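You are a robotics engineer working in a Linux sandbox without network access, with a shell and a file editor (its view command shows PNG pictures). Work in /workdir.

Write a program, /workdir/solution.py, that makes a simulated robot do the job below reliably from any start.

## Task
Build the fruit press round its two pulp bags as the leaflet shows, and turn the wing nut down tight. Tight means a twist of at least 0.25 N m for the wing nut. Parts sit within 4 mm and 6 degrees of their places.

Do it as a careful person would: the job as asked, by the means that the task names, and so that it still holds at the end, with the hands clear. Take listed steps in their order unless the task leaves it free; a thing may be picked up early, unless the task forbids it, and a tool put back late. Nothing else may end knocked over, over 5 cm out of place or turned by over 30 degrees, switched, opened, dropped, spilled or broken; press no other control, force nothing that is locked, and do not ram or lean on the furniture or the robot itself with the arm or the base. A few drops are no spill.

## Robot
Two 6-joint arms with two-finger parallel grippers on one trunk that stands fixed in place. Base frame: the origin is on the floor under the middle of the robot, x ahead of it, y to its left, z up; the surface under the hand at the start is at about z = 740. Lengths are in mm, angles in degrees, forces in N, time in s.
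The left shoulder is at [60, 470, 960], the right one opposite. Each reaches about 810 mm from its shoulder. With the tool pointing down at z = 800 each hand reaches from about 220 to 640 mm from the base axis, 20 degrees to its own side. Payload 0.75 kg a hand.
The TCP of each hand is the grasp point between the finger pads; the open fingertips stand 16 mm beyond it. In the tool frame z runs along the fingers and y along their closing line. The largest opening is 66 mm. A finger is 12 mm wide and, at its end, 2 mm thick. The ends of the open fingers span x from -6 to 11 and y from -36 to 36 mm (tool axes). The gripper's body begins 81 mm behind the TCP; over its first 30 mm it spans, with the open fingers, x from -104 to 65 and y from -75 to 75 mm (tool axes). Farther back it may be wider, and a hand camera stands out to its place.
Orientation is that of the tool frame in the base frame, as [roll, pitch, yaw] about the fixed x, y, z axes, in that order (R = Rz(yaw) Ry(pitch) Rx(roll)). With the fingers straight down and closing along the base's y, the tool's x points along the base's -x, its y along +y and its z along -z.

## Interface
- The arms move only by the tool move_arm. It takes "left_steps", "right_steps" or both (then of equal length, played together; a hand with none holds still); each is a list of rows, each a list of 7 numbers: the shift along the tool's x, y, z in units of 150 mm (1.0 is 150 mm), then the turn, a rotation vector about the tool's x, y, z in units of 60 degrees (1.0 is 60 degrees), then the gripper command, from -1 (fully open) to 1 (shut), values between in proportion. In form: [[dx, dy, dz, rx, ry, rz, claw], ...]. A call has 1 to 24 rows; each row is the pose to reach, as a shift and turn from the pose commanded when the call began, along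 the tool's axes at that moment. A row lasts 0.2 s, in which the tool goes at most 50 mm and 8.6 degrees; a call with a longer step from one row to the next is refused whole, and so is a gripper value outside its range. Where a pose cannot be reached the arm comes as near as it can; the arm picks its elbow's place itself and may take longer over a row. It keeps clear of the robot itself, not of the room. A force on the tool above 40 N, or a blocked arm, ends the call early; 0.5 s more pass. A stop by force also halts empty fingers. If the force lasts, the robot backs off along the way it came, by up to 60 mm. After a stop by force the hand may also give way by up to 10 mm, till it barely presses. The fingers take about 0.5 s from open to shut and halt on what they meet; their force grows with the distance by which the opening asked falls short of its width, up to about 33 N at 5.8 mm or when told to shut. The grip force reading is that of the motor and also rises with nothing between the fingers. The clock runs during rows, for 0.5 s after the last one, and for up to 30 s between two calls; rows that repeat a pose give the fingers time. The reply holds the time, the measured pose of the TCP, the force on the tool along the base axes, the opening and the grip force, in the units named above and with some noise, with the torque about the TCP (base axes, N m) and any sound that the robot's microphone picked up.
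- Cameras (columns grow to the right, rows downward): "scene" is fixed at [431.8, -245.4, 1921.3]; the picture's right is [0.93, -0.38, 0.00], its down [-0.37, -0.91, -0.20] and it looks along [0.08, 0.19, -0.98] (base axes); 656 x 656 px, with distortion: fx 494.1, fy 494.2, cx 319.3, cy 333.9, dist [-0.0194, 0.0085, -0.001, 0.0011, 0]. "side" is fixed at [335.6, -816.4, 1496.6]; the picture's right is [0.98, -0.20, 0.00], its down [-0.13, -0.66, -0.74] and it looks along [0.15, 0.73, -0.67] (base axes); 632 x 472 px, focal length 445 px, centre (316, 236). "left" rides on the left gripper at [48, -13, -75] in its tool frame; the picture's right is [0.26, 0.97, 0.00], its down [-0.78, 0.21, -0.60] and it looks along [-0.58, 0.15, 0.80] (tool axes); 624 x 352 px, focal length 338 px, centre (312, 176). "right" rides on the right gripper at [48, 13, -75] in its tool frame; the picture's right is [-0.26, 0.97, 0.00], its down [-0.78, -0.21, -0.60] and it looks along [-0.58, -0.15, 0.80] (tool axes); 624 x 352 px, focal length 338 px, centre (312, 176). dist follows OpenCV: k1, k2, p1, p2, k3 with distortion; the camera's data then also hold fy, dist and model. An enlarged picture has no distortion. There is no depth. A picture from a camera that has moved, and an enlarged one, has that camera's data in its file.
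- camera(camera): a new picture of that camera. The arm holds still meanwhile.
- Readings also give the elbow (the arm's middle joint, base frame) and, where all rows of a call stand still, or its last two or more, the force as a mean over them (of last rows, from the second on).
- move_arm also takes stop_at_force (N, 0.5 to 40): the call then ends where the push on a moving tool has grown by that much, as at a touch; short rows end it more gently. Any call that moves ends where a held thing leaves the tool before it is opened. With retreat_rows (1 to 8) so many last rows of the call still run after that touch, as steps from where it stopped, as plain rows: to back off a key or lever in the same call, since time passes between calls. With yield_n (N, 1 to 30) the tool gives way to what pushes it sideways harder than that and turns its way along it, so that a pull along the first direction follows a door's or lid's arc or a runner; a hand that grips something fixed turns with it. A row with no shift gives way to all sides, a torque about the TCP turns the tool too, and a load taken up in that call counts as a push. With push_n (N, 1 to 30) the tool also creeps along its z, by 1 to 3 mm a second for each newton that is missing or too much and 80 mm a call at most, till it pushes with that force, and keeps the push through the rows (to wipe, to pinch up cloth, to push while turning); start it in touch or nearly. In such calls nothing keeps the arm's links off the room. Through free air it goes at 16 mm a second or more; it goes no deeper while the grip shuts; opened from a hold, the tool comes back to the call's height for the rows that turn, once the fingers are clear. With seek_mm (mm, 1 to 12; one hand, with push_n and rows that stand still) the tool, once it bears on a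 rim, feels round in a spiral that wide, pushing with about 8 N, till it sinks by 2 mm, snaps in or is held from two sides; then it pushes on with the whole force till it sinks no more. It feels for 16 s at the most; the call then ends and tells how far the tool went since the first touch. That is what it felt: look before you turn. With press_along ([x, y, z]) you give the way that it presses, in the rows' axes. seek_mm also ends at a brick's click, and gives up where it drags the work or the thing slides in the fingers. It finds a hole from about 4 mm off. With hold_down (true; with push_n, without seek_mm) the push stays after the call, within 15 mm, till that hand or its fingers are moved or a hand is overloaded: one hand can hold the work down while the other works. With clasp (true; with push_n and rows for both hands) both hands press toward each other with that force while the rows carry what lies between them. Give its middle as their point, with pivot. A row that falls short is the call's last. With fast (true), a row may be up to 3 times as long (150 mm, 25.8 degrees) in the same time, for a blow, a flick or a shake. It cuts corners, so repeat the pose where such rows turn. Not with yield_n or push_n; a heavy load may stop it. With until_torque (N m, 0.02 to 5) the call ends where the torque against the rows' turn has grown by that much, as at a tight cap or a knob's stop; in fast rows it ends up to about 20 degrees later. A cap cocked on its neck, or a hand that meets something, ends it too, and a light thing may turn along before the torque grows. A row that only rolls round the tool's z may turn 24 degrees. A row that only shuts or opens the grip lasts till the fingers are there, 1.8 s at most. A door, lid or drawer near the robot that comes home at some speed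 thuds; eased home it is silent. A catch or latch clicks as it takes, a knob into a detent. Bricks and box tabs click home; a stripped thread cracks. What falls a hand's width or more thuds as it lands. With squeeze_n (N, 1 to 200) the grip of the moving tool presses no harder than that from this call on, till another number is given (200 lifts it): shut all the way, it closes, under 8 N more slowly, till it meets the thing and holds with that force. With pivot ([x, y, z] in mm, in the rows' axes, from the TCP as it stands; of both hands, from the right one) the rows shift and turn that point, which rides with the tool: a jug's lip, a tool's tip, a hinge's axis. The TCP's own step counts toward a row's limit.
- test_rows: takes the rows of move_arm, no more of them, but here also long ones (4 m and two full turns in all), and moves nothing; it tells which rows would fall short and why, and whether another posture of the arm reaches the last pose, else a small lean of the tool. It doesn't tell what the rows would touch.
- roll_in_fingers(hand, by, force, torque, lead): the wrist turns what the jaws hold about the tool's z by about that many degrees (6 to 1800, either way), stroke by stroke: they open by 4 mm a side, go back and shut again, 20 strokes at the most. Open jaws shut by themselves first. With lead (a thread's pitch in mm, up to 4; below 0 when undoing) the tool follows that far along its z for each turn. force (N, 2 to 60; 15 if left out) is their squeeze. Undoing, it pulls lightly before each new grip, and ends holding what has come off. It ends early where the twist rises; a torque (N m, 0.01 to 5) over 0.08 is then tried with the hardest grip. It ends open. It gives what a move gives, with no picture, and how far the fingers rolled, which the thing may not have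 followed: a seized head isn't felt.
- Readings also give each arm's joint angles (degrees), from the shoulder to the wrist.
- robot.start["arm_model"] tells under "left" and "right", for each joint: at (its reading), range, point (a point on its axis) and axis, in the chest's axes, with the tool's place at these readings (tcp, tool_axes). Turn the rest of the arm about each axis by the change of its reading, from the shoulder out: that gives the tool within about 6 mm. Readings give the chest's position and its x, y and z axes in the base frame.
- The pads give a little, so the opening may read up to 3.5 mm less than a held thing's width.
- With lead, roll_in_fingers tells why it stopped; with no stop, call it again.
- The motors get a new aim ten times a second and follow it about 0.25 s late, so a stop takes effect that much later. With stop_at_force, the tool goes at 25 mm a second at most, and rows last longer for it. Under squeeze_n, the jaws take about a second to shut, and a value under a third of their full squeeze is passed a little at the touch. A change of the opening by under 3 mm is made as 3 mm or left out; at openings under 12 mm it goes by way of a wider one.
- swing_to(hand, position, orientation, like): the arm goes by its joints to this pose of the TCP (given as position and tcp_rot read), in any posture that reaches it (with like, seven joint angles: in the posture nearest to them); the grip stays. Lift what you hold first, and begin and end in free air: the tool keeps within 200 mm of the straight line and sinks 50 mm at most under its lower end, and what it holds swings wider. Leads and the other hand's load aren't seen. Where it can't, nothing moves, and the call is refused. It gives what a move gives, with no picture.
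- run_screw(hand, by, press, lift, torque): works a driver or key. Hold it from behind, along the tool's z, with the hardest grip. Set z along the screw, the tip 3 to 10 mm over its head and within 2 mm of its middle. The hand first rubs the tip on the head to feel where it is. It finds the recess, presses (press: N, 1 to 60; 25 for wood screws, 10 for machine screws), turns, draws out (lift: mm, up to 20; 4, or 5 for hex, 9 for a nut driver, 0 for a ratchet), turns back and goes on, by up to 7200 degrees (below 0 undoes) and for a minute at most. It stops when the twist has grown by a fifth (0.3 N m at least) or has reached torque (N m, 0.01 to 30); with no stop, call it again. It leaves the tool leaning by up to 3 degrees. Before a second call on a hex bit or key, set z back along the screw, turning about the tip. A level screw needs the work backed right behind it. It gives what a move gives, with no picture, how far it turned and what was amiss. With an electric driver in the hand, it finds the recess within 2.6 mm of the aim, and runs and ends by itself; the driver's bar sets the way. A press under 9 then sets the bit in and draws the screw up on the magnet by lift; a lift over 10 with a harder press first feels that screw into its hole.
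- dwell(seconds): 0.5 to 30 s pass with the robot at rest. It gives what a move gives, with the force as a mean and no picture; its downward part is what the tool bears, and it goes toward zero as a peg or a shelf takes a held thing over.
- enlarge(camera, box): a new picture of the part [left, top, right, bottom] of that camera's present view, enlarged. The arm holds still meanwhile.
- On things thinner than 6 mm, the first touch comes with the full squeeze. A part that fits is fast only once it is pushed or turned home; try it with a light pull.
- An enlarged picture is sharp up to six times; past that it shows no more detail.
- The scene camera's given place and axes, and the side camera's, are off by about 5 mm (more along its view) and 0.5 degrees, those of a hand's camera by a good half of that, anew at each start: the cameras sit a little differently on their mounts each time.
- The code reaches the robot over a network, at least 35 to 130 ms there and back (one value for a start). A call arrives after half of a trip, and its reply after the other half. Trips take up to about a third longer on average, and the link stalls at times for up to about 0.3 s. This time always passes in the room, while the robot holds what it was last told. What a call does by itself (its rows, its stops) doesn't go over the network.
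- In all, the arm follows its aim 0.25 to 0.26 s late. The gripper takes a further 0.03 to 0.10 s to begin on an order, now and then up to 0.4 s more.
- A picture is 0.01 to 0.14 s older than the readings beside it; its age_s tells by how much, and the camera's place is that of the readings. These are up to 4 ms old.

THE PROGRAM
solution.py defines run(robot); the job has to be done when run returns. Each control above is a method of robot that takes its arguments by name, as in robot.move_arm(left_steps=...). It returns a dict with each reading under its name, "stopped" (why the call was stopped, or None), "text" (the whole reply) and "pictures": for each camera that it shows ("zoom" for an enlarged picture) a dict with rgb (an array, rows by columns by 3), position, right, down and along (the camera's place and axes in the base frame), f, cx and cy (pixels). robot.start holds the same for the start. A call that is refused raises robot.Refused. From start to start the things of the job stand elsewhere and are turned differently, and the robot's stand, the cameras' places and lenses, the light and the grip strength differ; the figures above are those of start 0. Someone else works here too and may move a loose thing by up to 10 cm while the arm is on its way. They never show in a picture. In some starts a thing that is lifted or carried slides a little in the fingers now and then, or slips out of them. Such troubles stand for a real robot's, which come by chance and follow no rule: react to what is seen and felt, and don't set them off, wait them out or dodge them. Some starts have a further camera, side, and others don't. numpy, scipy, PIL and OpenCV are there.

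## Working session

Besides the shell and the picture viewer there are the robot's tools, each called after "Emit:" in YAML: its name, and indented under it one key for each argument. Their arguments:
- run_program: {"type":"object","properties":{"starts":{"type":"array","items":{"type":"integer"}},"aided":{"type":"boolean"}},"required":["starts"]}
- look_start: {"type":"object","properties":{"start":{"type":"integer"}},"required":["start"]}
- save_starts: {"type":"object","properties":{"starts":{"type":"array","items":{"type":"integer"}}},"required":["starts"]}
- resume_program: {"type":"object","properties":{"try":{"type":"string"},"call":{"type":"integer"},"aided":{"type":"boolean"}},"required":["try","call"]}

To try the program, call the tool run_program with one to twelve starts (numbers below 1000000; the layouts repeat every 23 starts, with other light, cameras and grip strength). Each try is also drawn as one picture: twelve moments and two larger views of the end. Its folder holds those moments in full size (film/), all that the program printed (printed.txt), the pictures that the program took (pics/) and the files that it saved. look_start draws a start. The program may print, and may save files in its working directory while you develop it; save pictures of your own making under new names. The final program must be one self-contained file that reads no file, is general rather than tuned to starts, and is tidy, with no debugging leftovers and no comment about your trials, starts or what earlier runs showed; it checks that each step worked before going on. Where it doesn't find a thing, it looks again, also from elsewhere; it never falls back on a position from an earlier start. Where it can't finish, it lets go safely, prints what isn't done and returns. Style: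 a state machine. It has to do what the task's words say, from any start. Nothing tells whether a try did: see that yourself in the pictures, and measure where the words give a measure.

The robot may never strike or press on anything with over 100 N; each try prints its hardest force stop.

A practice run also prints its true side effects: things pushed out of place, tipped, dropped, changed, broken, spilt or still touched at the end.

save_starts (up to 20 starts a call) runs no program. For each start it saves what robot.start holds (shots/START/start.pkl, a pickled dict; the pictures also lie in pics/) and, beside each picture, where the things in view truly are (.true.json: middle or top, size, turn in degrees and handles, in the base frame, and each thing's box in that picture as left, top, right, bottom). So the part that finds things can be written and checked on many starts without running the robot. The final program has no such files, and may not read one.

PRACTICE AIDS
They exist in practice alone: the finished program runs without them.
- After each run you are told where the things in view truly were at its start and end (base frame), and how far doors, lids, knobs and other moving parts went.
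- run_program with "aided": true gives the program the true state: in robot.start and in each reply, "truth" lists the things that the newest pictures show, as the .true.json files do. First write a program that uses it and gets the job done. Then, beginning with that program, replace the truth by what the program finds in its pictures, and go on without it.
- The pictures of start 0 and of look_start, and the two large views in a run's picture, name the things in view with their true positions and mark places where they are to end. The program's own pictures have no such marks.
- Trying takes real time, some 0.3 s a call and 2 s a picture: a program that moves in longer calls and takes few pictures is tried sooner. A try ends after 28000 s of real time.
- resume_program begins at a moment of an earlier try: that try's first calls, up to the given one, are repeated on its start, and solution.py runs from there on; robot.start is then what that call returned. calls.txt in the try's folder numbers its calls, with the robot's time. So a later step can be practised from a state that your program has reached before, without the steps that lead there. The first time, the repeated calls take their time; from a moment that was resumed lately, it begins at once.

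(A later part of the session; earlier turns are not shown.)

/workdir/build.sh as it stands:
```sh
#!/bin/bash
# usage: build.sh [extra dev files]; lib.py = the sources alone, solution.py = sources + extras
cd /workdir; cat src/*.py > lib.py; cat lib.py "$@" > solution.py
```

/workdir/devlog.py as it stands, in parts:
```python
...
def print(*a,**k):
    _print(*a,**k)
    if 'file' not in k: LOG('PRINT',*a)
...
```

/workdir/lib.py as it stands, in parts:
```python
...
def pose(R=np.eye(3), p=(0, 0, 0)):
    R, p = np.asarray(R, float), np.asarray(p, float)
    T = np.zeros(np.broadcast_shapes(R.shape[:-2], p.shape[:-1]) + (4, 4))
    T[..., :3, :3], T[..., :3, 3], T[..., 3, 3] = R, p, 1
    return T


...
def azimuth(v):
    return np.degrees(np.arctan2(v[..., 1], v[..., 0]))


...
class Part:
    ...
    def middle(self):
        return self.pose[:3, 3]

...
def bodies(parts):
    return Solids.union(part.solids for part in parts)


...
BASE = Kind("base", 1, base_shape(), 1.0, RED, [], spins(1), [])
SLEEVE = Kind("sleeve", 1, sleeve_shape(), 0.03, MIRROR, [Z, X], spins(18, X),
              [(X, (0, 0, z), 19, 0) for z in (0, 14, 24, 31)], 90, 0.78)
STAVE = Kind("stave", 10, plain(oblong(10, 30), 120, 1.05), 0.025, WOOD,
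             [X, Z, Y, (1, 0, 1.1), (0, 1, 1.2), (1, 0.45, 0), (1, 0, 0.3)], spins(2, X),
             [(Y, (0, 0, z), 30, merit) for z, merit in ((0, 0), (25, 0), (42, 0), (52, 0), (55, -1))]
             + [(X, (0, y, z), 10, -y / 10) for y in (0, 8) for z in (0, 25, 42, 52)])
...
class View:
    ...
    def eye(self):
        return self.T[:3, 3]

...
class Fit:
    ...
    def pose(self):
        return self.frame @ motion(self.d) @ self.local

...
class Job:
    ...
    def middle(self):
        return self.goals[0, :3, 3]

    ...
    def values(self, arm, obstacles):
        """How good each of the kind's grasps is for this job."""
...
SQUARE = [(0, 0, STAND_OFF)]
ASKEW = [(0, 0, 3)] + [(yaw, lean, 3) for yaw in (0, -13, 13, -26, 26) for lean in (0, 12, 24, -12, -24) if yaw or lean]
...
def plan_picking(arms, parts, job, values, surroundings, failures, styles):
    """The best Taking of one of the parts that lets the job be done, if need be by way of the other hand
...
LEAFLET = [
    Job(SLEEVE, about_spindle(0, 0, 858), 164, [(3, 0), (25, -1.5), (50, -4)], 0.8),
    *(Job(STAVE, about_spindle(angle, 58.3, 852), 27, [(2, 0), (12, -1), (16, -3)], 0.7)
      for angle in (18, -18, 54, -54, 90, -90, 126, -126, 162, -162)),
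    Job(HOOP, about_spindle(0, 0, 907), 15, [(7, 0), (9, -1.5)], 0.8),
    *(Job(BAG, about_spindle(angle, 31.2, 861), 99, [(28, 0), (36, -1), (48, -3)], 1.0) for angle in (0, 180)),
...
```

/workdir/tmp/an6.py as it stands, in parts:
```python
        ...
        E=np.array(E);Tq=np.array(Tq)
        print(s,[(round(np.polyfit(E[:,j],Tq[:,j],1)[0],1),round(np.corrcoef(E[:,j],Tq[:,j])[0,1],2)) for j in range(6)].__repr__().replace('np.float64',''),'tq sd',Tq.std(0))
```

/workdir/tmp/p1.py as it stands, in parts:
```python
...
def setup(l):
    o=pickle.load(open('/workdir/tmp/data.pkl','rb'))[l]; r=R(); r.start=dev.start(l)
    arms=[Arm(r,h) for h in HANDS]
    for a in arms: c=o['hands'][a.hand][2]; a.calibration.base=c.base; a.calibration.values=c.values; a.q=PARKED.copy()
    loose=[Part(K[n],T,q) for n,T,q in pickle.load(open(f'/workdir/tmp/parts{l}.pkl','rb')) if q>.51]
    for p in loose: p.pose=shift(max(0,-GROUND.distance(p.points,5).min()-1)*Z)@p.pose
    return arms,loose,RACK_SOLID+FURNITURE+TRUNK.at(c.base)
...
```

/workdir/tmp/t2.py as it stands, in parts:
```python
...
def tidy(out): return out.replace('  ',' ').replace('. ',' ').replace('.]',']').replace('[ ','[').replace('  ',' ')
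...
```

```bash
cd /workdir && cat src/45_arm.py
```

```text
# ---------------------------------------------------------------- driving an arm

def read_pose(reply, hand):
    return pose(Rotation.from_euler("xyz", reply[f"{hand}_tcp_rot"], degrees=True).as_matrix(), reply[f"{hand}_position"])


class Slack:
    """How far the soft joints come to rest from their aim: they sag under weight and stick within a band.

    A Kalman filter for each joint follows an offset and the width of that band.
    """
    SAG = np.array([0, 0.135, 0.11, 0.2, 0.1, 0.2])
    SOFTNESS = np.degrees(1 / np.array([65, 120, 150, 20, 60, 15]))
    NOISE = np.array([0.07, 0.14, 0.22, 0.14, 0.2, 0.25])
    DRIFT = np.array([0.0003, 0.002, 0.002, 0.001, 0.001, 0.001])

    def __init__(self, hand):
        self.hand, self.weight = hand, 0.0
        self.state = np.column_stack([np.zeros(6), [0.12, 0.85, 0.35, 0.33, 0.33, 0.2]])
        self.covariance = np.array([spread([sigma, sigma]) for sigma in self.NOISE])

    def carry(self, weight):
        self.covariance[:, 0, 0] += (self.SOFTNESS * [0, 2, 1, 0.3, 0.5, 0.1] * (weight - self.weight)) ** 2
        self.weight = weight

    def forget(self):
        self.covariance[:, 0, 0] += (3 * self.NOISE) ** 2

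    def ways(self, change):
        return np.clip(change / self.NOISE, -1, 1)

    def lag(self, q, change):
        """Reading minus aim, at the end of a change of the joints."""
        own = gravity(self.hand, q)
        sag = self.SAG * own + self.SOFTNESS * (gravity(self.hand, q, self.weight) - own)
        return sag + self.state[:, 0] - self.state[:, 1] * self.ways(change)

    def strain(self, q, force):
        """How far beyond the readings q the joints have to aim to exert a force (base frame)."""
        return self.SOFTNESS * np.degrees((force[..., None, :] @ jacobian(self.hand, q)[..., :3, :])[..., 0, :]) / 1000

    def learn(self, aim, q, change, travel):
        self.covariance[:, 0, 0] += np.minimum(self.DRIFT * travel, self.NOISE) ** 2 + (0.25 * self.NOISE) ** 2
        row = np.column_stack([np.ones(6), -self.ways(change)])
        gain = (self.covariance @ row[..., None])[..., 0]
        variance = (gain * row).sum(1) + self.NOISE ** 2
        moved = np.abs(change) > self.NOISE
        self.state += gain * (moved * (q - aim - self.lag(q, change)) / variance)[:, None]
        self.covariance -= gain[:, :, None] * gain[:, None] * (moved / variance)[:, None, None]


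class Arm:
    """One arm with its gripper and camera. What it holds is load, a Part whose pose is in the tool frame."""

    def __init__(self, robot, hand):
        self.robot, self.hand = robot, hand
        self.aim = read_pose(robot.start, hand)
        self.calibration = Calibration(hand, inv(self.aim) @ camera_pose(robot.start["pictures"][hand]))
        self.slack, self.claw, self.load, self.width, self.push = Slack(hand), -1.0, None, 0.0, 0 * Z
        self.sample = View.of(robot.start["pictures"][hand], np.eye(4))
        self.read(robot.start)

    def read(self, reply):
        rough = np.delete(reply[f"{self.hand}_joint angles"], 2)
        self.q = joints_near(self.hand, rough, read_pose(reply, self.hand))
        self.opening = reply[f"{self.hand}_opening"]

    @property
    def tool(self):
        return self.calibration.tool(self.q)

    @property
    def shoulder(self):
        return self.calibration.frames(self.q)[0][:3, 3]

    @property
    def parked(self):
        return np.abs(joints_near(self.hand, self.q, self.aim) - PARKED).max() < 5

    @property
    def held(self):
        """The load where it is in the world."""
        return Part(self.load.kind, self.tool @ self.load.pose)

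    def hold(self, load):
        self.load = load
        self.slack.carry(load.kind.weight if load else 0.0)

    def solids(self, q=None, opening=None):
        """The arm's bodies, without its load."""
        frames = self.calibration.frames(self.q if q is None else q)
        hand = finger_solids(self.opening if opening is None else opening) + HAND_SOLID
        return hand.at(frames[6]) + FOREARM_SOLID.at(frames[2]) + UPPER_ARM_SOLID.at(frames[1])

    def room(self, q, obstacles, most=30.0):
        """How far the hand, its load and the forearm are from the obstacles at the readings q."""
        frames = self.calibration.frames(q)
        points = [hand_points(frames[6], self.opening), apply(frames[2], FOREARM_BALLS[:, :3])]
        radii = [HAND_BALLS[:, 3], FOREARM_BALLS[:, 3]]
        if self.load:
            points.append(apply(frames[6] @ self.load.pose, self.load.kind.dots))
            radii.append(np.zeros(len(self.load.kind.dots)))
        return obstacles.gap(np.concatenate(points, -2), np.concatenate(radii), most).min(-1)

    def joints(self, T, near):
        """The readings for a tool pose, in the wrist posture of the readings near."""
        both = self.calibration.joints(T)
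        apart = np.nan_to_num(np.abs(both - near).max(-1), nan=np.inf)
        if apart.min() > 90:
            raise OutOfReach(f"a pose is out of the {self.hand} arm's reach")
        return both[apart.argmin()]

    def follow(self, tools, near):
        """The readings for a row of tool poses, beginning near the readings given."""
        return list(itertools.accumulate(tools, lambda q, T: self.joints(T, q), initial=near))[1:]

    def swing(self, *stops):
        """Goes through the readings stops by the joints. Tool poses alone would not bend the wrist over to its other side."""
        aims = [joints_near(self.hand, self.q, self.aim)]
        for before, q in zip([self.q, *stops], stops):
            aim, last = q - self.slack.lag(q, q - before), aims[-1]
            if last[4] * aim[4] < 0:
                parts = (last[4] - np.sign(last[4]) * np.array([14, -14])) / (last[4] - aim[4])
                near, far = last + np.outer(parts.clip(0, 1), aim - last)
                self.play(forward(self.hand, np.vstack([aims, self.leg(last, near)])[1:]))
                if not self.aim_joints(far):
                    self.play(forward(self.hand, self.leg(near, far)))
                aims = [far]
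            aims += [*self.leg(aims[-1], aim), aim]
        self.play(forward(self.hand, np.array(aims[1:])))
        if (np.abs(self.q - stops[-1]) > [25, 12, 12, 12, 12, 25]).any():
            self.aim_afresh(self.q)
            raise Trouble(f"the {self.hand} arm did not get where it was sent")

    def leg(self, start, end):
        """Joint angles from start to end, in steps that a row can make; an outstretched arm goes more slowly."""
        q = np.linspace(start, end, 41)
        way = forward(self.hand, q)
        shifts, turns = np.linalg.norm(twist(inv(way[:-1]) @ way[1:]).reshape(-1, 2, 3), axis=2).T
        rows = np.maximum(shifts / np.interp(q[1:, 2], (40, 70), (18, 46)), turns / 8).clip(np.abs(q[1] - q[0]).max() / 12)
        rows = np.append(0, rows.cumsum())
        parts = np.interp(np.linspace(0, rows[-1], int(rows[-1]) + 2)[1:], rows, np.linspace(0, 1, 41))
        return start + np.outer(parts, end - start)

    def aim_joints(self, q):
        """Aims the joints at q outright, whereas rows tell only changes of the tool's pose; False if it is refused."""
        T = forward(self.hand, q)
        try:
            reply = self.robot.swing_to(hand=self.hand, position=T[:3, 3].tolist(), like=np.insert(q, 2, 0).tolist(),
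                                        orientation=Rotation.from_matrix(T[:3, :3]).as_euler("xyz", degrees=True).tolist())
        except self.robot.Refused:
            return False
        self.conclude(reply, T)
        return True

    def aim_afresh(self, q):
        """Makes sure that the robot aims where it is thought to, with the arm at the readings q."""
        self.slack.forget()
        self.aim_joints(q - self.slack.SAG * gravity(self.hand, q))

    def conclude(self, reply, aim):
        """Takes in the reply to a move; after a stop the arm aims at where it is."""
        self.read(reply)
        self.aim = forward(self.hand, self.q) if reply["stopped"] else aim
        if reply["stopped"]:
            raise Stopped(f"the {self.hand} arm stopped: {reply['stopped']}")

    def play(self, aims, **options):
        """Sends the tool through aims (base frame), one for each row."""
        rows = int(max(np.linalg.norm(twist(inv(self.aim) @ aims[0]).reshape(2, 3), axis=1) / [48, 8.3])) + 1
        aims = np.vstack([between(self.aim, aims[0], np.arange(1, rows + 1) / rows), aims[1:]])
        for some in np.split(aims, range(24, len(aims), 24)):
            steps = np.c_[twist(inv(self.aim) @ some) / [150, 150, 150, 60, 60, 60], np.full(len(some), self.claw)]
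            self.conclude(self.robot.move_arm(**{f"{self.hand}_steps": steps.tolist()}, **options), some[-1])

    def glide(self, *tools, pace=14.0, spin=4.0, free=True, forces=None, **options):
        """Moves the tool on straight lines through world poses, by up to pace mm and spin degrees a row.
        Free: it touches nothing. forces: what it is to exert at each of the poses."""
        path, changes, pushes, here = [self.q], [], [self.push], self.tool
        for T, force in zip(tools, np.broadcast_to(0.0 if forces is None else forces, (len(tools), 3))):
            step, first = twist(inv(here) @ T), len(path) - 1
            count = int((np.linalg.norm([step[:3], step[3:], force - pushes[-1]], axis=1) / [pace, spin, 2.5]).max()) + 1
            pushes += list(np.linspace(pushes[-1], force, count + 1)[1:])
            for stop in between(here, T, np.arange(1, count + 1) / count):
                path.append(self.joints(stop, path[-1]))
                changes.append(path[-1] - path[max(first, len(path) - 1 - int(20 / pace + 1))])
            here = T
        q = np.array(path[1:])
        aims = q - self.slack.lag(q, np.array(changes)) + self.slack.strain(q, pushes[1:] @ self.calibration.base[:3, :3])
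        self.push = 0 * Z
        self.play(forward(self.hand, np.vstack([aims, aims[-1]])), **options)
        self.push = pushes[-1]
        if free and forces is None:
            if np.linalg.norm(self.miss(here, PAD)) > 20:
                self.play(forward(self.hand, aims[::-1]))
                raise Trouble(f"the {self.hand} arm has run into something")
            self.slack.learn(aims[-1], self.q, changes[-1], np.abs(path[-1] - path[0]).sum())

    def miss(self, T, point):
        """Where a point (tool frame) is, from where it would be with the tool at T."""
        return (self.tool - T)[:3] @ np.append(point, 1)

    def settle(self, T, point, tolerance, tries=4, height=0.4):
        """Aims at T again until a point (tool frame) is near enough; height tells how much its height counts."""
        for _ in range(tries):
            if np.linalg.norm(self.miss(T, point) * [1, 1, height]) < tolerance:
                break
            self.glide(T)

    def lower(self, T, point):
        """Lowers the tool to T, pushing a little where it stays high; tells whether a point (tool frame) got there."""
        push = 0.0
        for _ in range(3):
            self.glide(shift(-push * Z) @ T, pace=7, free=False)
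            miss = self.miss(T, point)
            if not 2.5 < miss[2] < 9:
                break
            push += min(miss[2], 5)
        return miss[2] < 3.5 and np.hypot(*miss[:2]) < 7

    def set_jaws(self, opening):
        claw, aims = float(np.clip(1 - 2 * opening / FULL_OPENING, -1, 1)), np.array([self.aim] * 2)
        if claw != self.claw or abs(opening - self.opening) > 3:
            self.claw = claw
            try:
                self.play(aims, squeeze_n=200)
            except Stopped:
                self.play(aims)

    def sight(self, tool, opening, part, cover):
        """How many stretches of a part's edges the camera would see with the tool at a pose."""
        self.sample.T, self.sample.cover = tool @ self.calibration.mount, finger_solids(opening).grown(2).at(tool)
        return self.sample.shown(part.edges, cover + part.core).sum()

    def picture(self, cover=Solids()):
        """A view from the hand's camera, placed by the calibration."""
        picture = self.robot.camera(camera=self.hand)["pictures"][self.hand]
        self.q = joints_near(self.hand, self.q, camera_pose(picture) @ inv(self.calibration.given_mount))
        view = View.of(picture, np.eye(4))
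        view.q, view.opening, view.others = self.q, self.opening, cover
        return self.place(view)

    def place(self, view):
        """Gives one of this arm's views the pose that the calibration expects."""
        view.T, view.doubt = self.calibration.expect(view.q)
        view.cover = finger_solids(view.opening).grown(2).at(self.calibration.tool(view.q)) + view.others
        return view

    def calibrate(self, view, built, cover=Solids()):
        """Learns from the fixed things in one of this arm's views; tells whether it showed them clearly."""
        fit = locate_camera(self.place(view), built, cover)
        if fit:
            self.calibration.learn(view.q, view.T, fit.information)
            view.cover = finger_solids(view.opening).grown(2).at(view.T @ inv(self.calibration.mount)) + view.others
        return fit is not None
```

```bash
cd /workdir && ./lg 26 1 101 115 | grep -v "cam \|cal \|survey"; ./lg 26 4 58 70 | grep -v "cam \|cal \|survey"; ./lg 26 4 134 149 | grep -v "cam \|cal \|survey";  ./lg 26 4 277 289 | grep -v "cam \|cal \|survey"; cat fv.py | head -30
```

```text
157s c101 swing r [0 -45 117 0 105 0] 1 err [0.3 -0.5 -0.1 0.7 0.5 -0.7]
157s c101 CHOOSE stave 
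157s c101 PICK stave take stave[123 332 760] left w30 pad[3 0 -56] dir[0.21,-0.3,-0.93] q[-0 64 41 18 63 -96] way[-12 42 55] then right score 0.7 skew 0
176s c102 jaws l 40 -> 40.0 force 0.1
180s c103 swing l [-4 56 46 19 67 -99] 1 err [-0.1 -0.6 1.2 0.3 -0.8 -0.2]
181s c104 glide l 1mm miss [-0.7 1.2 0.8] F [1 0 2] open 40.0
181s c105 fit3 close_in stave q0.43 views [40] d [0.1 1.6 -0.7 -2.8 0.5 -0.6] at [123 333.4 758.9]
183s c106 glide l 36mm miss [-1.7 -0.3 0.4] F [-12 -0 2] open 40.0
183s c107 fit4 close_in stave q0.53 views [40,41] d [-0.3 0.9 -0.2 -4.3 1.3 -1 ] at [122.6 332.7 759.3]
184s c108 glide l 8mm miss [0.4 2.9 0.3] F [-14 -1 1] open 40.0
186s c109 glide l 34mm miss [1.6 1.1 3.4] F [-8 0 5] open 40.0
187s c110 glide l 2mm miss [1.2 -0 4.6] F [-15 -0 2] open 40.0
188s c111 glide l 1mm miss [1.5 -0.6 3.4] F [-8 -0 6] open 40.0
189s c112 jaws l 0 -> 11.5 force 32.7
189s c112 PRINT PICK: the left hand did not get hold of the stave
189s c112 RECOVER stave 
191s c114 jaws l 21 -> 21.1 force 0.0
193s c115 glide l 47mm miss [-1.3 0 -4.7] F [18 1 -4] open 21.1
193s c115 SURVEY stave 
73s c58 swing r [0 -45 117 0 105 0] 1 err [0.7 -0.7 0.3 0.2 -0 0.5]
73s c58 LAYOUT 4 [array([81.,127.,757]),array([-222.,132.,761]),array([175.,-316.,762])]
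73s c58 CHOOSE stave 
73s c58 PICK stave take stave[-222 132 761] right w30 pad[3 -0 53] dir[-0.2,0.18,-0.96] q[58 55 59 25 62 146] way[14 11 68] then None score 13.4 skew 0
104s c59 jaws r 40 -> 40.0 force 0.0
109s c60 swing r [57 53 48 23 74 149] 1 err [0.3 -0.8 0.7 -0.1 -0.1 0.3]
110s c61 glide r 2mm miss [-1.1 -0.6 3.7] F [-6 -11 1] open 40.0
110s c62 fit1 close_in stave q0.78 views [25] d [-9.1 0.4 0.7 0.9 2 -1.2] at [-230.8 132.3 761.4]
112s c63 glide r 44mm miss [-0.8 -1 -2.7] F [9 12 -3] open 40.0
112s c64 fit2 close_in stave q0.77 views [25,26] d [-8.8 0.1 0.1 1.6 1.1 -1.6] at [-230.4 132 760.8]
114s c65 glide r 29mm miss [1.1 2.1 4.3] F [4 4 10] open 39.3
115s c66 glide r 0mm miss [1.1 2 4.1] F [4 4 10] open 39.3
116s c67 glide r 1mm miss [0.5 1.6 4.3] F [-4 -6 6] open 39.8
117s c68 jaws r 0 -> 0.0 force 18.4
117s c68 PRINT PICK: the right hand did not get hold of the stave
117s c68 RECOVER stave 
120s c70 glide r 65mm miss [-2.6 -2.4 -4.9] F [0 2 -5] open 0.0
120s c70 SURVEY stave 
120s c70 swing_to [0 -45 0 117 0 105 0] [0.8,-45.1,0.0,117.3,-0.3,105.3,0.4]
226s c134 swing r [0 -45 117 0 105 0] 1 err [0.5 -0.4 -0.4 0 0 1.1]
226s c134 CHOOSE stave 
226s c134 PICK stave take stave[-255 262 744] left w30 pad[3 0 -26] dir[-0.34,-0.41,-0.84] q[25 27 130 -138 -44 31] way[24 29 59] then right score 0.1 skew 29
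244s c135 jaws l 50 -> 50.7 force 0.2
247s c136 swing_to [14 1 0 124 -110 -14 28] [13.6,1.1,0.0,124.6,-109.4,-13.4,28.0]
251s c138 swing l [18 17 127 -148 -55 38] 1 err [0.2 -0.3 0 -0.3 -0.2 0.6]
252s c139 glide l 3mm miss [1.5 -0.5 -0.1] F [-3 0 3] open 50.7
252s c140 fit5 close_in stave q0.87 views [55] d [-0 -1.5 -0.9 0.6 0.8 0.2] at [-254.6 260 742.6]
254s c141 glide l 39mm miss [-2.3 0.2 -2.1] F [-3 1 2] open 50.7
254s c142 fit6 close_in stave q0.84 views [55,56] d [0.2 -1.7 -0.6 0.9 0.6 0.1] at [-254.4 259.9 743 ]
255s c143 glide l 10mm miss [4.7 -1 4.7] F [-1 0 -5] open 50.7
256s c144 glide l 6mm miss [0.5 -0.4 -0.2] F [2 1 3] open 50.7
258s c145 glide l 28mm miss [4.4 2.7 4.7] F [-1 8 24] open 48.9
259s c146 glide l 1mm miss [4.9 2.4 4.9] F [-10 15 29] open 48.1
260s c147 STOPPED move_arm stopped in row 2 (left hand): the force on the tool passed its limit at 42 N (the readings are from after the stop); the commanded pose is now the measured one [([-0.06,-0.25,0.1],[-1.7,2.6,3.4]),([0.03,
260s c147 PRINT PICK: the left arm stopped: stopped in row 2 (left hand): the force on the tool passed its limit at 42 N (the readings are from after the stop); the commanded pose is now the measured one
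260s c147 RECOVER stave 
263s c149 glide l 73mm miss [4.3 -2.3 2.3] F [-0 0 -5] open 49.9
263s c149 SURVEY stave 
466s c277 swing l [0 -45 117 0 105 0] 1 err [-0 -0.6 -0.4 -0.2 0.7 0.1]
466s c277 CHOOSE stave 
466s c277 PICK stave take stave[-248 360 746] left w30 pad[2 -0 -2] dir[-0.39,-0.63,-0.67] q[2 33 131 -136 -58 15] way[27 44 47] then right score 6.0 skew 13
477s c278 jaws l 42 -> 42.6 force 0.1
480s c279 swing_to [-5 -2 0 123 -101 -14 15] [-4.5,-1.8,0.0,123.4,-101.3,-14.0,16.1]
485s c281 swing l [-6 26 126 -146 -68 22] 2 err [-0.3 -0 0.4 -0.1 0.3 -0.1]
486s c282 glide l 5mm miss [2.6 1.5 0.9] F [-3 0 -2] open 42.6
486s c283 fit11 close_in stave q0.86 views [110] d [-0.3 -0.7 -0.7 -0.3 3.2 0.5] at [-247.9 359.1 745.7]
488s c284 glide l 39mm miss [-1.4 1 -1.3] F [2 0 3] open 42.6
488s c285 fit12 close_in stave q0.87 views [110,111] d [-0.4 -0.1 -0.7 -0.8 2.9 0.6] at [-248 359.6 745.6]
490s c286 glide l 22mm miss [5.6 8.6 6.2] F [-2 16 32] open 40.3
491s c287 STOPPED move_arm stopped in row 2 (left hand): the force on the tool passed its limit at 41 N (the readings are from after the stop); the commanded pose is now the measured one [([0.08,-0.19,0.13],[-1.9,2.5,3.6]),([-0.01
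491s c287 PRINT PICK: the left arm stopped: stopped in row 2 (left hand): the force on the tool passed its limit at 41 N (the readings are from after the stop); the commanded pose is now the measured one
491s c287 RECOVER stave 
494s c289 glide l 71mm miss [2.5 -1.1 1.9] F [-0 -0 -5] open 42.9
494s c289 SURVEY stave 
import sys,cv2,numpy as np
# fv.py run start n n n ... : fit overlays in rows up to 1500 px
out=sys.argv[1]; ims=[]
for a in sys.argv[2:]:
    if ':' in a: d='/workdir/runs/%03d_start%s'%(int(a.split(':')[0]),a.split(':')[1]); continue
    if a[0]=='p':
        import glob; fs=sorted(glob.glob(d+'/pics/*.png'),key=lambda f:int(f.split('/')[-1].split('_')[0])); fs=[f for f in fs if not f.split('/')[-1].startswith('000')]; im=cv2.imread(fs[int(a[1:])-1]); ims.append(cv2.resize(im,(im.shape[1]*300//im.shape[0],300),interpolation=cv2.INTER_AREA)); continue
    lo,hi=(a.split('-')*2)[:2]
    for n in range(int(lo),int(hi)+1):
        im=cv2.imread(d+'/fits/%03d.jpg'%n)
        if im is not None: ims+=np.split(im,im.shape[1]//300,1)
rows=[[]]
for im in ims:
    if sum(i.shape[1] for i in rows[-1])+im.shape[1]>1600: rows.append([])
    rows[-1].append(im)
rows=[np.hstack(r) for r in rows]; W=max(r.shape[1] for r in rows)
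cv2.imwrite(f'/workdir/tmp/{out}.png',np.vstack([np.pad(r,((0,0),(0,W-r.shape[1]),(0,0))) for r in rows]))
```

```bash
cd /workdir && python fv.py a 26:1 4 p40 p41 26:4 2 6 12 p26 p56 p111
```

```text
(no output)
```

View /workdir/tmp/a.png

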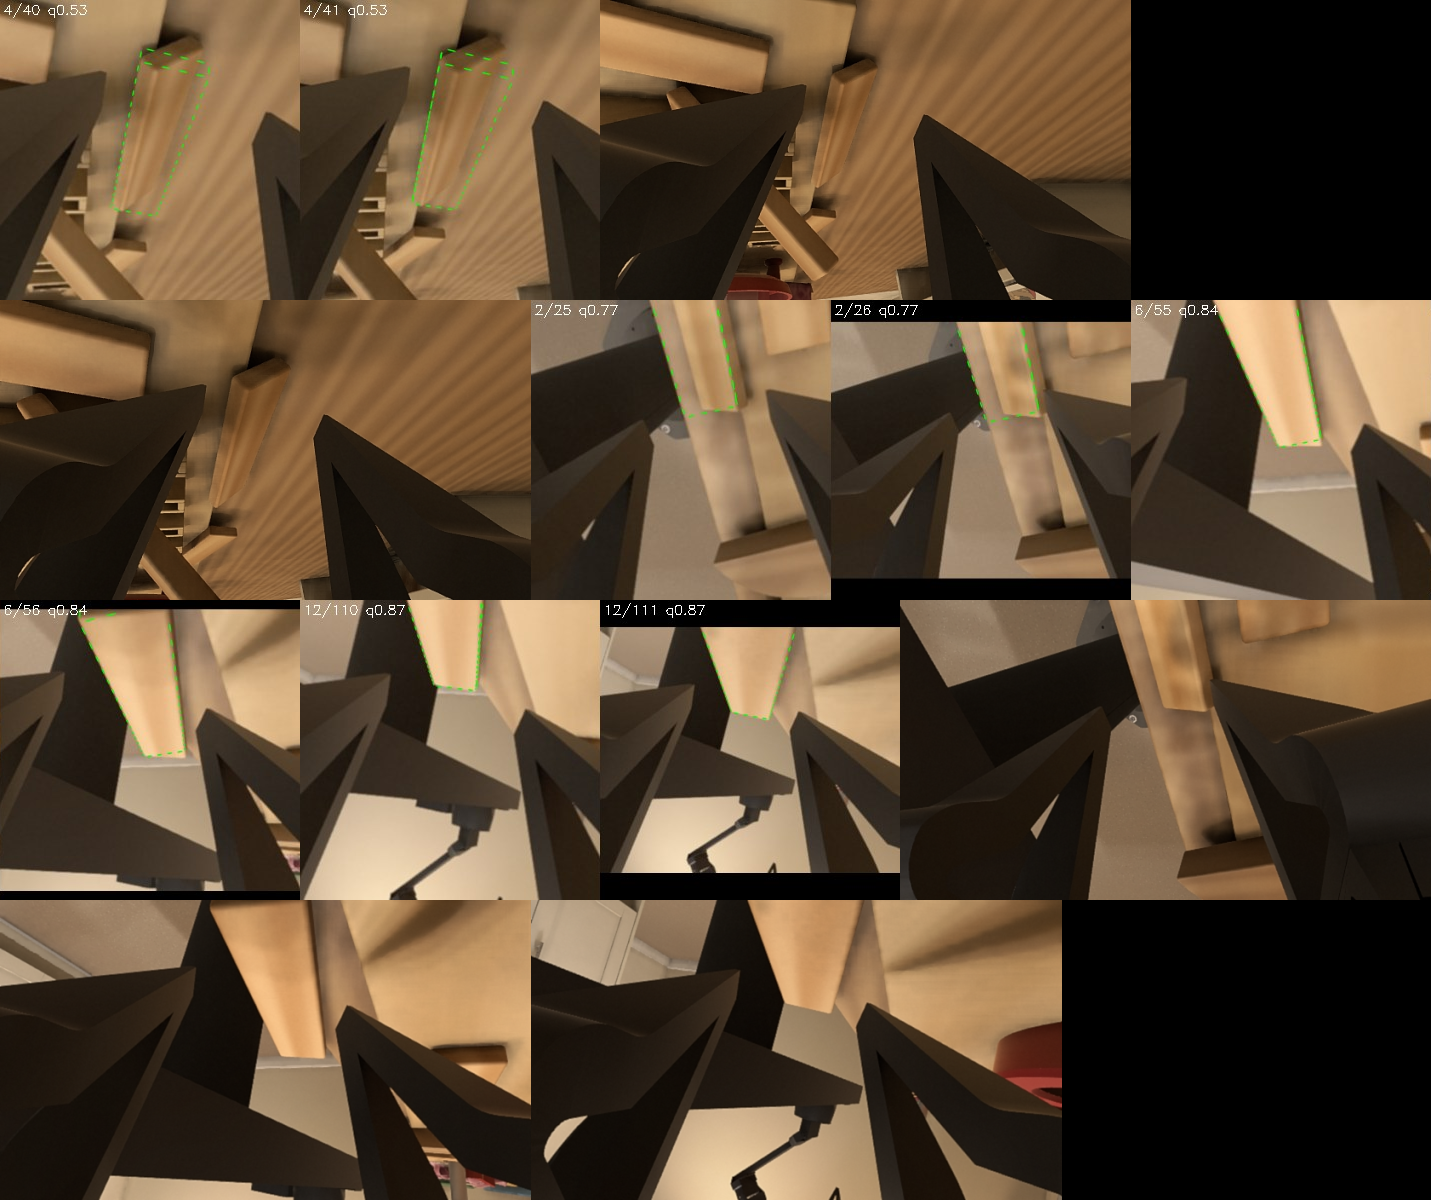

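```bash
cd /workdir && cat tmp/t2.py | head -60; ls shots | head -30; cat src/35_finder.py
```

```text
"""nudge chains for all hard parts of the layouts, with noisy outcomes"""
import os
import sys; sys.path.insert(0,'/workdir/tmp')
from p1 import *
def line(n):
    return f'\n   {"TIP" if n.tips else "top" if n.touch[2]<-3 else "two" if n.opening else "side"} {n.arm.hand[0]} tip{apply(n.tool,FINGERTIP[None])[0].round()} dir{n.tool[:3,2].round(1)} q3 {n.q[2]:.0f} stroke{n.stroke.round()} to {n.outcome[:3,3].round()} ax{n.outcome[:3,2].round(1)} sc {n.score:.1f}{"F" if n.final else ""}'
def chain(arms,parts,job,sur,noise=0,rng=None,most=7):
    V={a:job.values(a,sur(None)) for a in arms}; past=[]; out=''
    for i in range(most):
        task=arms,parts,job,V,sur,[]
        tk=plan_taking(*task); t=time.process_time()
        doubt=tk and tk.skew>20 and job.kind.weight<LIGHT and len(past)%4<3
        n=plan_nudging(*task,past) if not tk or doubt else None
        if not(n and (not tk or n.final or tk.score<3)):
            return tk,out+(f' -> take {tk.score:.0f} skew {tk.skew:.0f}' if tk else ' NONE'),i
        out+=line(n)+f' {time.process_time()-t:.0f}s'; past.append(n); p=n.part; p.pose=n.outcome
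        if noise and not n.tips:
            T=shift(p.middle+noise*rng.normal(size=3)*[7,7,0])@turn(Z,noise*rng.normal()*9)@shift(-p.middle)@p.pose
            if unhindered(p,T[None],sur(p)+GROUND): p.pose=T
        low=apply(p.pose,p.kind.dots)
        if (MAT_COLUMN.distance(low)>0).all() or (MAT_COLUMN.distance(low)<0).all():
            up=max(p.kind.rests[:3],key=lambda r:(p.kind.twins[:,:3,:3]@r[2,:3]@p.pose[2,:3]).max())
            u=max(p.kind.twins[:,:3,:3]@up[2,:3],key=lambda u:u@p.pose[2,:3])
            if angle_between(u,p.pose[2,:3])<20: p.pose=shift(p.middle)@pose(Rotation.align_vectors([Z],[p.pose[:3,:3]@u])[0].as_matrix())@shift(-p.middle)@p.pose
            p.pose=shift(-GROUND.distance(apply(p.pose,p.kind.dots)).min()*Z)@p.pose
    return None,out+' ENDLESS',most
def tidy(out): return out.replace('  ',' ').replace('. ',' ').replace('.]',']').replace('[ ','[').replace('  ',' ')
def go(l):
    arms,loose,stands=setup(l); built=[Part(BASE,np.eye(4))]; out=''; rng=np.random.default_rng(l)
    for job in LEAFLET:
        parts=[p for p in loose if p.kind is job.kind]; sur=lambda but:stands+bodies(p for p in loose+built if p is not but)
        if parts:
            head=' '.join(f'{p.middle.round()}ax{p.pose[:3,2].round(1)}' for p in parts[:3])
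            tk,o,n=chain(arms,parts,job,sur,float(os.environ.get('NOISE',0)),rng)
            if n or not tk: out+=f'{l} {job.kind.name} {head}{o}\n'
            loose.remove(tk.part if tk else parts[0])
        built.append(Part(job.kind,job.goals[0]))
    return tidy(out)
if __name__=='__main__':
    from multiprocessing import Pool
    for o in Pool(2).imap(go,list(map(int,sys.argv[1:])) or range(23)): print(o,end='',flush=True)
0
1
10
11
12
13
14
15
16
17
18
19
2
20
21
22
23
24
25
26
27
28
29
3
30
31
32
33
34
35


# ---------------------------------------------------------------- finding the parts

def on_bench(points):
    return (points[..., 0] > -262) & (points[..., 0] < 300) & (np.abs(points[..., 1]) < 560)


def grounded(part):
    """The part resting on the ground, if it seems to float just above it."""
    points = apply(part.pose, part.kind.dots)
    gap = (points[:, 2] - np.where(MAT_COLUMN.distance(points) < -5, MAT, TABLE)).min()
    return Part(part.kind, shift(-gap * (0 < gap < 5) * Z) @ part.pose, part.quality)


def fit_part(kind, T, views, cover, sigmas=(3, 3, 3, 5, 5, 4), coarse=(4, 3, 2), count=200):
    views = [view for view in views if view.inside(view.project(T[:3, 3]), -60)]
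    fit = Fit(kind.edges, T, views, shift(T[:3, 3]), spread(sigmas), cover, kind.core)
    return fit.solve(coarse, count=count, keep=2)


def tinted(part, views, cover):
    """The share of a part's faces that show its colour."""
    points, normals = apply(part.pose, part.kind.points), part.kind.normals @ part.pose[:3, :3].T
    cover, matches = cover + part.solids.grown(-1), [[False]]
    for view in views:
        good = ((unit(view.eye - points) * normals).sum(1) > 0.3) & view.inside(view.project(points))
        good[good] = ~(view.cover + cover).hide(points[good], view.eye)
        matches.append(part.kind.matches(view, points[good]))
    return np.concatenate(matches).mean()


class Finder:
    """Explains the edges in an overhead view and some close views by parts, one after the other."""
    SURE, LIKELY = 0.58, 0.46

    def __init__(self, top, views, built):
        self.top, self.views, self.parts = top, [top, *views], []
        self.built, self.solids, self.doubtful = bodies(built), Solids(), []
        self.claimed = [np.zeros(view.size[::-1], np.uint8) for view in self.views]
        self.claim(BENCH_EDGES + OTHER_EDGES, self.built)
        for part in built:
            self.accept(part)

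    def claim(self, edges, cover):
        for view, mask in zip(self.views, self.claimed):
            shown = edges[view.shown(edges, (RACK_SOLID + cover).grown(-1))]
            ends = view.project(shown.points[:, None] + shown.halves[:, None] * [[1], [-1]])
            cv2.polylines(mask, ends.round().astype(np.int32), False, 1, 3)

    def accept(self, part):
        self.parts.append(part)
        self.solids += part.solids
        self.claim(part.edges, self.solids)

    def lacking(self, kind):
        return kind.count - sum(part.kind is kind for part in self.parts)

    def oddness(self, kind, poses):
        """By how many mm a part would sink into the ground, float, or lean out over what it rests on."""
        points = apply(poses, kind.outline)
        gaps = (BENCH + self.solids).distance(points, 30)
        lowest = np.maximum(gaps.min(-1, keepdims=True), 0)
        reach = np.where((gaps < lowest + 6)[..., None], (points - poses[..., None, :3, 3]) @ AROUND[::2].T, -60).max(-2)
        return (np.maximum(-GROUND.distance(points, 0).min(-1) - 1, 0) + 0.5 * np.maximum(lowest[..., 0] - 1, 0)
                + 0.7 * np.maximum(-reach.min(-1) - 4, 0))

    def guesses(self, kind, most):
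        """Likely poses of a kind of part among the edges that nothing explains yet, the best first."""
        views = [view.without(mask) for view, mask in zip(self.views, self.claimed)]
        top, random = views[0], np.random.default_rng(most)
        edges = kind.edges[random.permutation(len(kind.edges))[:70]]
        results = []
        for order, rest in enumerate(kind.rests):
            alike = (angle_between(kind.twins[:, :3, :3] @ rest[2, :3], rest[2, :3]) < 1).sum()
            poses = turn(Z, np.arange(0, 360 / alike, 7.5)) @ rest
            if rest[2, 3] > MAT + 55:
                found = top.scan(kind.edges, poses, 300, level=1, tile=64)
                scatter, heights, tries = [2, 2, 0, 1.5, 1.5, 9], [0, -12], 4 * most
            else:
                found = top.scan(kind.edges, poses, 300)
                scatter, heights, tries = [1.5, 1.5, 0, 7, 7, 3], [0, -12, 0, -5, 10, -12, -3, 24, 5, 16], most
            plausible = (T for T in found[on_bench(found[:, :3, 3])]
                         if kind.matches(top, apply(T, kind.points[::6])).mean() > 0.3
                         and self.solids.hide(apply(T, kind.points[::6]), top.eye).mean() < 0.7)
            for T in itertools.islice(plausible, tries):
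                ray = (top.eye - T[:3, 3]) / (top.eye - T[:3, 3])[2]
                change = random.normal(size=(120, 6)) * scatter * (random.random((120, 6)) < 0.45)
                change[:10] = 0
                change[:, :3] += np.outer(np.resize(heights, 120), ray)
                trials = shift(T[:3, 3]) @ motion(change) @ pose(T[:3, :3])
                support, count = np.sum([view.rate(edges, trials, 3, True) for view in views
                                         if view is top or view.sees(T[:3, 3], self.parts[0].solids)], axis=0)
                score = support / (count + 15) - 0.012 * self.oddness(kind, trials) - 0.01 * order
                results.append((score.max(), trials[score.argmax()]))
        return [T for _, T in sorted(results, key=lambda result: -result[0])]

    def judge(self, part):
        """How well a part explains edges that nothing else does; zero if it cannot be there."""
        cover = RACK_SOLID + self.solids
        if ((GROUND + self.solids).distance(part.points, 0).clip(-6, -2).mean() < -2.25
                or (RACK_SOLID.distance(part.points, 0) < -3).mean() > 0.3 or tinted(part, self.views, cover) < 0.55):
            return 0.0
        edges, support, count = part.edges, 0.0, 5.0 + len(self.views) / 1.5
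        for view, mask in zip(self.views, self.claimed):
            shown = edges[view.shown(edges, cover + part.core)]
            if len(shown):
                u, v = view.project(shown.points).round().astype(int).T
                weight = 1 - 0.9 * mask[v, u]
                support, count = support + weight @ view.probe(shown, 0.7)[2], count + weight.sum()
        return support / count / part.kind.contrast - 0.01 * self.oddness(part.kind, part.pose)

    def witnesses(self, part):
        """How many of the close views have a part in sight."""
        return sum(view.sees(part.middle, self.built) for view in self.views[1:])

    def unmoved(self, part, cover):
        """Whether the overhead view agrees with a part as it lay before."""
        shown = part.edges[self.top.shown(part.edges, RACK_SOLID + self.built + cover + part.core)]
        return len(shown) < 10 or self.top.probe(shown, 1.5)[2].mean() > 0.5

    def consider(self, kind, T, *scope):
        """Fits a part from a rough pose, and accepts it or keeps it in mind."""
        part = Part(kind, fit_part(kind, T, self.views, RACK_SOLID + self.solids, *scope).pose)
        part.quality = self.judge(part)
        sure = part.quality > self.SURE and self.witnesses(part) > 0
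        (self.accept if sure else self.doubtful.append)(part)
        return sure

    def seek(self, kind, most, patience):
        for T in self.guesses(kind, most):
            if not self.lacking(kind) or patience <= 0:
                break
            if self.solids.grown(3).hide(apply(T, kind.points[::4]), self.top.eye).mean() < 0.75:
                patience -= not self.consider(kind, T)

    def find(self, hints):
        """All the loose parts that show. Hints are parts as they lay before; for those that the close views
        do not show, the overhead view has to do."""
        first = len(self.parts)
        for part in sorted(hints, key=lambda part: -part.quality):
            if self.lacking(part.kind):
                if part.quality and self.witnesses(part) < 2 and self.unmoved(part, bodies(set(hints) - {part})):
                    self.accept(part)
                else:
                    self.consider(part.kind, part.pose, (1.5, 1.5, 1, 1.5, 1.5, 2))
        for most, kind in itertools.product((6, 12, 24), KINDS):
            if self.lacking(kind):
                self.seek(kind, most + 2 * self.lacking(kind), most // 2 + self.lacking(kind))
                for part in sorted(self.doubtful, key=lambda part: (part.kind is not kind, -part.quality))[:3]:
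                    if part.kind is kind and self.lacking(kind) and most > 6:
                        self.doubtful.remove(part)
                        self.consider(kind, part.pose, (7, 7, 7, 11, 11, 9), (7, 5, 3, 2), 720)
        while self.doubtful:
            for part in self.doubtful:
                part.quality = self.judge(part) if self.lacking(part.kind) else 0
            self.doubtful = sorted((part for part in self.doubtful if part.quality > self.LIKELY),
                                   key=lambda part: part.quality)
            if self.doubtful:
                self.accept(self.doubtful.pop())
        return [grounded(part) for part in self.parts[first:]]
```

```bash
cd /workdir && cat tmp/p1.py | head -50; sed -n 1,75p src/40_arm_model.py
```

```text
from dv import *
import sys
K={k.name:k for k in KINDS}
class R: pass
def setup(l):
    o=pickle.load(open('/workdir/tmp/data.pkl','rb'))[l]; r=R(); r.start=dev.start(l)
    arms=[Arm(r,h) for h in HANDS]
    for a in arms: c=o['hands'][a.hand][2]; a.calibration.base=c.base; a.calibration.values=c.values; a.q=PARKED.copy()
    loose=[Part(K[n],T,q) for n,T,q in pickle.load(open(f'/workdir/tmp/parts{l}.pkl','rb')) if q>.51]
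    for p in loose: p.pose=shift(max(0,-GROUND.distance(p.points,5).min()-1)*Z)@p.pose
    return arms,loose,RACK_SOLID+FURNITURE+TRUNK.at(c.base)
def one(l):
    arms,loose,stands=setup(l); built=[Part(BASE,np.eye(4))]; out=f'{l}:'; t=time.process_time(); fails=[]
    for job in LEAFLET:
        parts=[p for p in loose if p.kind is job.kind]
        sur=lambda but:stands+bodies(p for p in loose+built if p is not but)
        V={a:job.values(a,sur(None)) for a in arms}; tk=None
        for tag,st in (('',SQUARE),('~',ASKEW)):
            if parts and not tk: tk=plan_picking(arms,parts,job,V,sur,st,[]); tg=tag
        if tk:
            loose.remove(tk.part); w='' if not tk.taker else 'v' if tk.taker is tk.arm else '>'
            if tg or tk.score<6 or w=='v': out+=f' {job.kind.name[:2]}{tg}{w}{tk.score:.0f}'
        elif parts:
            p=parts[0]; fails.append((l,len(built),[(x.kind.name,x.pose) for x in loose],loose.index(p))); loose.remove(p); a=min(arms,key=lambda a:np.linalg.norm(p.middle-a.shoulder)); d=p.middle-a.shoulder
            out+=f' FAIL-{job.kind.name}{p.middle.round().astype(int).tolist()} r{np.hypot(*d[:2]):.0f} up{p.pose[2,:3].round(1).tolist()} az{(azimuth(p.pose[:,2 if abs(p.pose[2,2])<.7 else 1])-azimuth(d)+90)%180-90:.0f}'.replace(', ',',')
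        built.append(Part(job.kind,job.goals[0]))
    pickle.dump(fails,open(f'/workdir/tmp/fails{l}.pkl','wb'))
    return out+f' {time.process_time()-t:.0f}s'
if __name__=='__main__':
    for k in KINDS: t=time.process_time(); print(k.name,Grasps.of(k).poses.shape[:2],round(time.process_time()-t,2),end='; ')
    print()
    from multiprocessing import Pool
    for o in Pool(2).imap(one,list(map(int,sys.argv[1:])) or range(23)): print(o)


# ---------------------------------------------------------------- the arms' geometry

HANDS = ("left", "right")
SIDE = {"left": 1, "right": -1}
OTHER = {"left": "right", "right": "left"}
OFFSET, UPPER_ARM, FOREARM, HAND = 59.55, 300.0, 300.0, 199.75
LOWEST = np.array([-175, -103, 21, -177, -103, -177.0])
HIGHEST = np.array([175, 70, 177, 177, 125, 177.0])
PARKED = np.array([0, -45, 117, 0, 105, 0.0])
FULL_OPENING = 66.0
TRUNK = Solids.union([Solids.box((-250, 212), (-620, 620), (700, 866)),
                      *(Solids.prism(circle(100, 8) + (60, y), 830, 1010) for y in (-470, 470))])


def links(hand, q):
    """The frames of the six joints and of the tool, in the robot's base frame."""
    side = SIDE[hand]
    T = shift((60, 470 * side, 960))
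    frames = []
    for joint, (step, axis) in enumerate((((0, 0, 0), -side * Z), ((0, 0, 0), Y), ((OFFSET, 0, UPPER_ARM), Y),
                                          ((0, 0, 0), -side * X), ((FOREARM, 0, 0), Y), ((0, 0, 0), -side * X))):
        T = T @ pose(rot(np.multiply.outer(q[..., joint] - 90 * (joint == 2), axis)), step)
        frames.append(T)
    return frames + [T @ pose(rot(90 * Y), HAND * X)]


def forward(hand, q):
    return links(hand, q)[-1]


def outreach(q):
    """How far the wrist is from the first joint's axis, near which tool poses no longer fix the posture."""
    upper, fore = np.radians(q[..., 1]), np.radians(q[..., 1] + q[..., 2])
    return OFFSET * np.cos(upper) + UPPER_ARM * np.sin(upper) + FOREARM * np.sin(fore)


def axes(hand, frames):
    """The direction and a point of each joint's axis."""
    signs = (-SIDE[hand], 1, 1, -SIDE[hand], 1, -SIDE[hand])
    return (np.stack([s * T[..., :3, c] for T, s, c in zip(frames, signs, (2, 1, 1, 0, 1, 0))], -2),
            np.stack([T[..., :3, 3] for T in frames[:6]], -2))


def jacobian(hand, q):
    """Shift of the TCP and turn of the tool for one degree of each joint, along the base axes."""
    frames = links(hand, q)
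    axis, point = axes(hand, frames)
    lever = np.radians(np.cross(axis, frames[-1][..., None, :3, 3] - point))
    return np.concatenate([lever, axis], -1).swapaxes(-1, -2)


def gravity(hand, q, load=0.0):
    """The torque (N m) of the links' weight and of a load (kg) at the TCP about each joint."""
    frames = links(hand, q)
    axis, point = axes(hand, frames)
    torque = np.zeros(q.shape)
    for joint, mass, place in ((1, 0.79, (21, 0, 226)), (3, 0.73, (187, 0, 0)), (5, 0.96, (103, 0, 18)),
                               (5, load, (HAND, 0, 0))):
        lever = apply(frames[joint], np.array([place], float)) - point
        moment = lever[..., 0] * axis[..., 1] - lever[..., 1] * axis[..., 0]
        torque[..., :joint + 1] += 9.81e-3 * mass * moment[..., :joint + 1]
    return torque


def inverse(hand, T):
    """Both wrist postures (second last axis) for tool poses in the base frame; NaN beyond reach."""
    side = -SIDE[hand]
    wrist = T[..., :3, 3] - HAND * T[..., :3, 2] - (60, -470 * side, 960)
    span, upper = np.linalg.norm(wrist, axis=-1), np.hypot(OFFSET, UPPER_ARM)
    crook = np.arctan2(OFFSET, UPPER_ARM)
    waist = np.arctan2(wrist[..., 1], wrist[..., 0])
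    with np.errstate(invalid="ignore"):
        shoulder = (np.arccos(wrist[..., 2] / span) - crook
```

```bash
cd /workdir && cat > tmp/t4.py <<'EOF'
"""hard staves of all layouts: those left when no good square pick remains"""
import sys,os; sys.path.insert(0,'/workdir/tmp')
from t2 import *
def go(l):
    arms,loose,stands=setup(l); built=[Part(BASE,np.eye(4)),Part(SLEEVE,LEAFLET[0].goals[0])]; loose=[p for p in loose if p.kind is not SLEEVE]; out=''; C=[]
    for j in range(1,11):
        job=LEAFLET[j]; parts=[p for p in loose if p.kind is STAVE]; sur=lambda but:stands+bodies(p for p in loose+built if p is not but)
        if not parts: break
        V={a:job.values(a,sur(None)) for a in arms}; tk=plan_picking(arms,parts,job,V,sur,[],SQUARE)
        if not tk or tk.score<6:
            C.append((j,[(p.kind.name,p.pose.copy()) for p in loose]))
            sk=plan_picking(arms,parts,job,V,sur,[],ASKEW)
            p=(tk or sk).part if tk or sk else parts[0]
            a=min(arms,key=lambda a:np.linalg.norm(p.middle-a.shoulder)); d=p.middle-a.shoulder
            out+=f'{l} j{j} {p.middle.round()} r{np.hypot(*d[:2]):.0f} axis az{azimuth(p.pose[:,2])%180:.0f} rel{(azimuth(p.pose[:,2])-azimuth(d)+90)%180-90:.0f} pitch{np.degrees(np.arcsin(abs(p.pose[2,2]))):.0f} roll{np.degrees(np.arcsin(abs(p.pose[2,1]))):.0f} sq {tk and round(tk.score,1)} skew {sk and (round(sk.score,1),round(sk.skew),sk.part.middle.round()[:2])}\n'
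            loose.remove(p)
        else: loose.remove(tk.part)
        built.append(Part(job.kind,job.goals[0]))
    pickle.dump(C,open(f'/workdir/tmp/hs{l}.pkl','wb'))
    return tidy(out).replace('np.float64','').replace('array','')
if __name__=='__main__':
    from multiprocessing import Pool
    for o in Pool(2).imap(go,list(map(int,sys.argv[1:])) or range(23)): print(o,end='',flush=True)
EOF
./build.sh; time timeout 570 ./py tmp/t4.py
```

```text
0 j9 [126 426 753] r585 axis az101 rel-72 pitch0 roll33 sq 5.5 skew ((10.3), 12, ([126., 426]))
0 j10 [110 184 757] r643 axis az92 rel-59 pitch0 roll2 sq None skew ((2.3), 13, ([110., 184]))
1 j9 [110 144 757] r685 axis az70 rel-84 pitch0 roll1 sq None skew None
1 j10 [111 296 757] r635 axis az87 rel-80 pitch0 roll0 sq None skew None
2 j10 [175 208 745] r693 axis az29 rel53 pitch0 roll1 sq None skew ((1.6), 26, ([175., 208]))
4 j9 [82 126 758] r659 axis az20 rel54 pitch0 roll5 sq None skew ((9.9), 26, ([82., 126]))
4 j10 [-224 131 752] r436 axis az90 rel-34 pitch0 roll31 sq None skew ((-1.3), 35, ([-224., 131]))
5 j10 [-45 135 757] r620 axis az143 rel4 pitch0 roll0 sq None skew None
7 j8 [78 137 757] r642 axis az4 rel37 pitch0 roll0 sq None skew ((11.0), 13, ([78., 137]))
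7 j9 [119 279 756] r615 axis az98 rel-62 pitch5 roll26 sq None skew ((7.6), 26, ([119., 279]))
8 j10 [99 -133 758] r698 axis az160 rel-56 pitch0 roll1 sq None skew None
11 j10 [-161 3 757] r542 axis az10 rel-47 pitch0 roll0 sq 2.3 skew ((2.3), 0, ([-161., 3]))
12 j10 [-156 -8 757] r536 axis az18 rel-38 pitch0 roll2 sq 2.3 skew ((2.3), 0, ([-156., -8]))
14 j10 [135 348 745] r589 axis az90 rel-85 pitch0 roll1 sq None skew None
15 j3 [-64 450 758] r392 axis az75 rel81 pitch4 roll8 sq 5.9 skew ((5.9), 0, ([-64., 450]))
15 j9 [20 131 757] r596 axis az7 rel45 pitch0 roll0 sq None skew None
15 j10 [131 180 752] r663 axis az87 rel-65 pitch1 roll25 sq None skew None
16 j9 [-158 8 757] r549 axis az3 rel-52 pitch0 roll0 sq 2.3 skew ((7.9), 13, ([185., 200]))
16 j10 [185 200 745] r705 axis az14 rel38 pitch0 roll1 sq None skew ((4.4), 13, ([185., 200]))
17 j9 [-44 140 757] r545 axis az111 rel-29 pitch0 roll2 sq None skew None
17 j10 [121 226 754] r639 axis az90 rel-65 pitch0 roll44 sq None skew None
18 j8 [3 149 771] r574 axis az176 rel32 pitch5 roll39 sq None skew ((18.6), 12, ([3., 149]))
18 j9 [77 101 766] r662 axis az164 rel19 pitch7 roll7 sq None skew None
18 j10 [103 139 758] r662 axis az21 rel53 pitch1 roll0 sq None skew ((9.0), 24, ([103., 139]))
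22 j9 [126 366 753] r579 axis az90 rel-87 pitch0 roll28 sq None skew ((1.6), 35, ([126., 366]))
22 j10 [31 130 757] r552 axis az6 rel34 pitch0 roll1 sq None skew None
real	5m23.050s
user	9m42.819s
sys	0m26.185s
```

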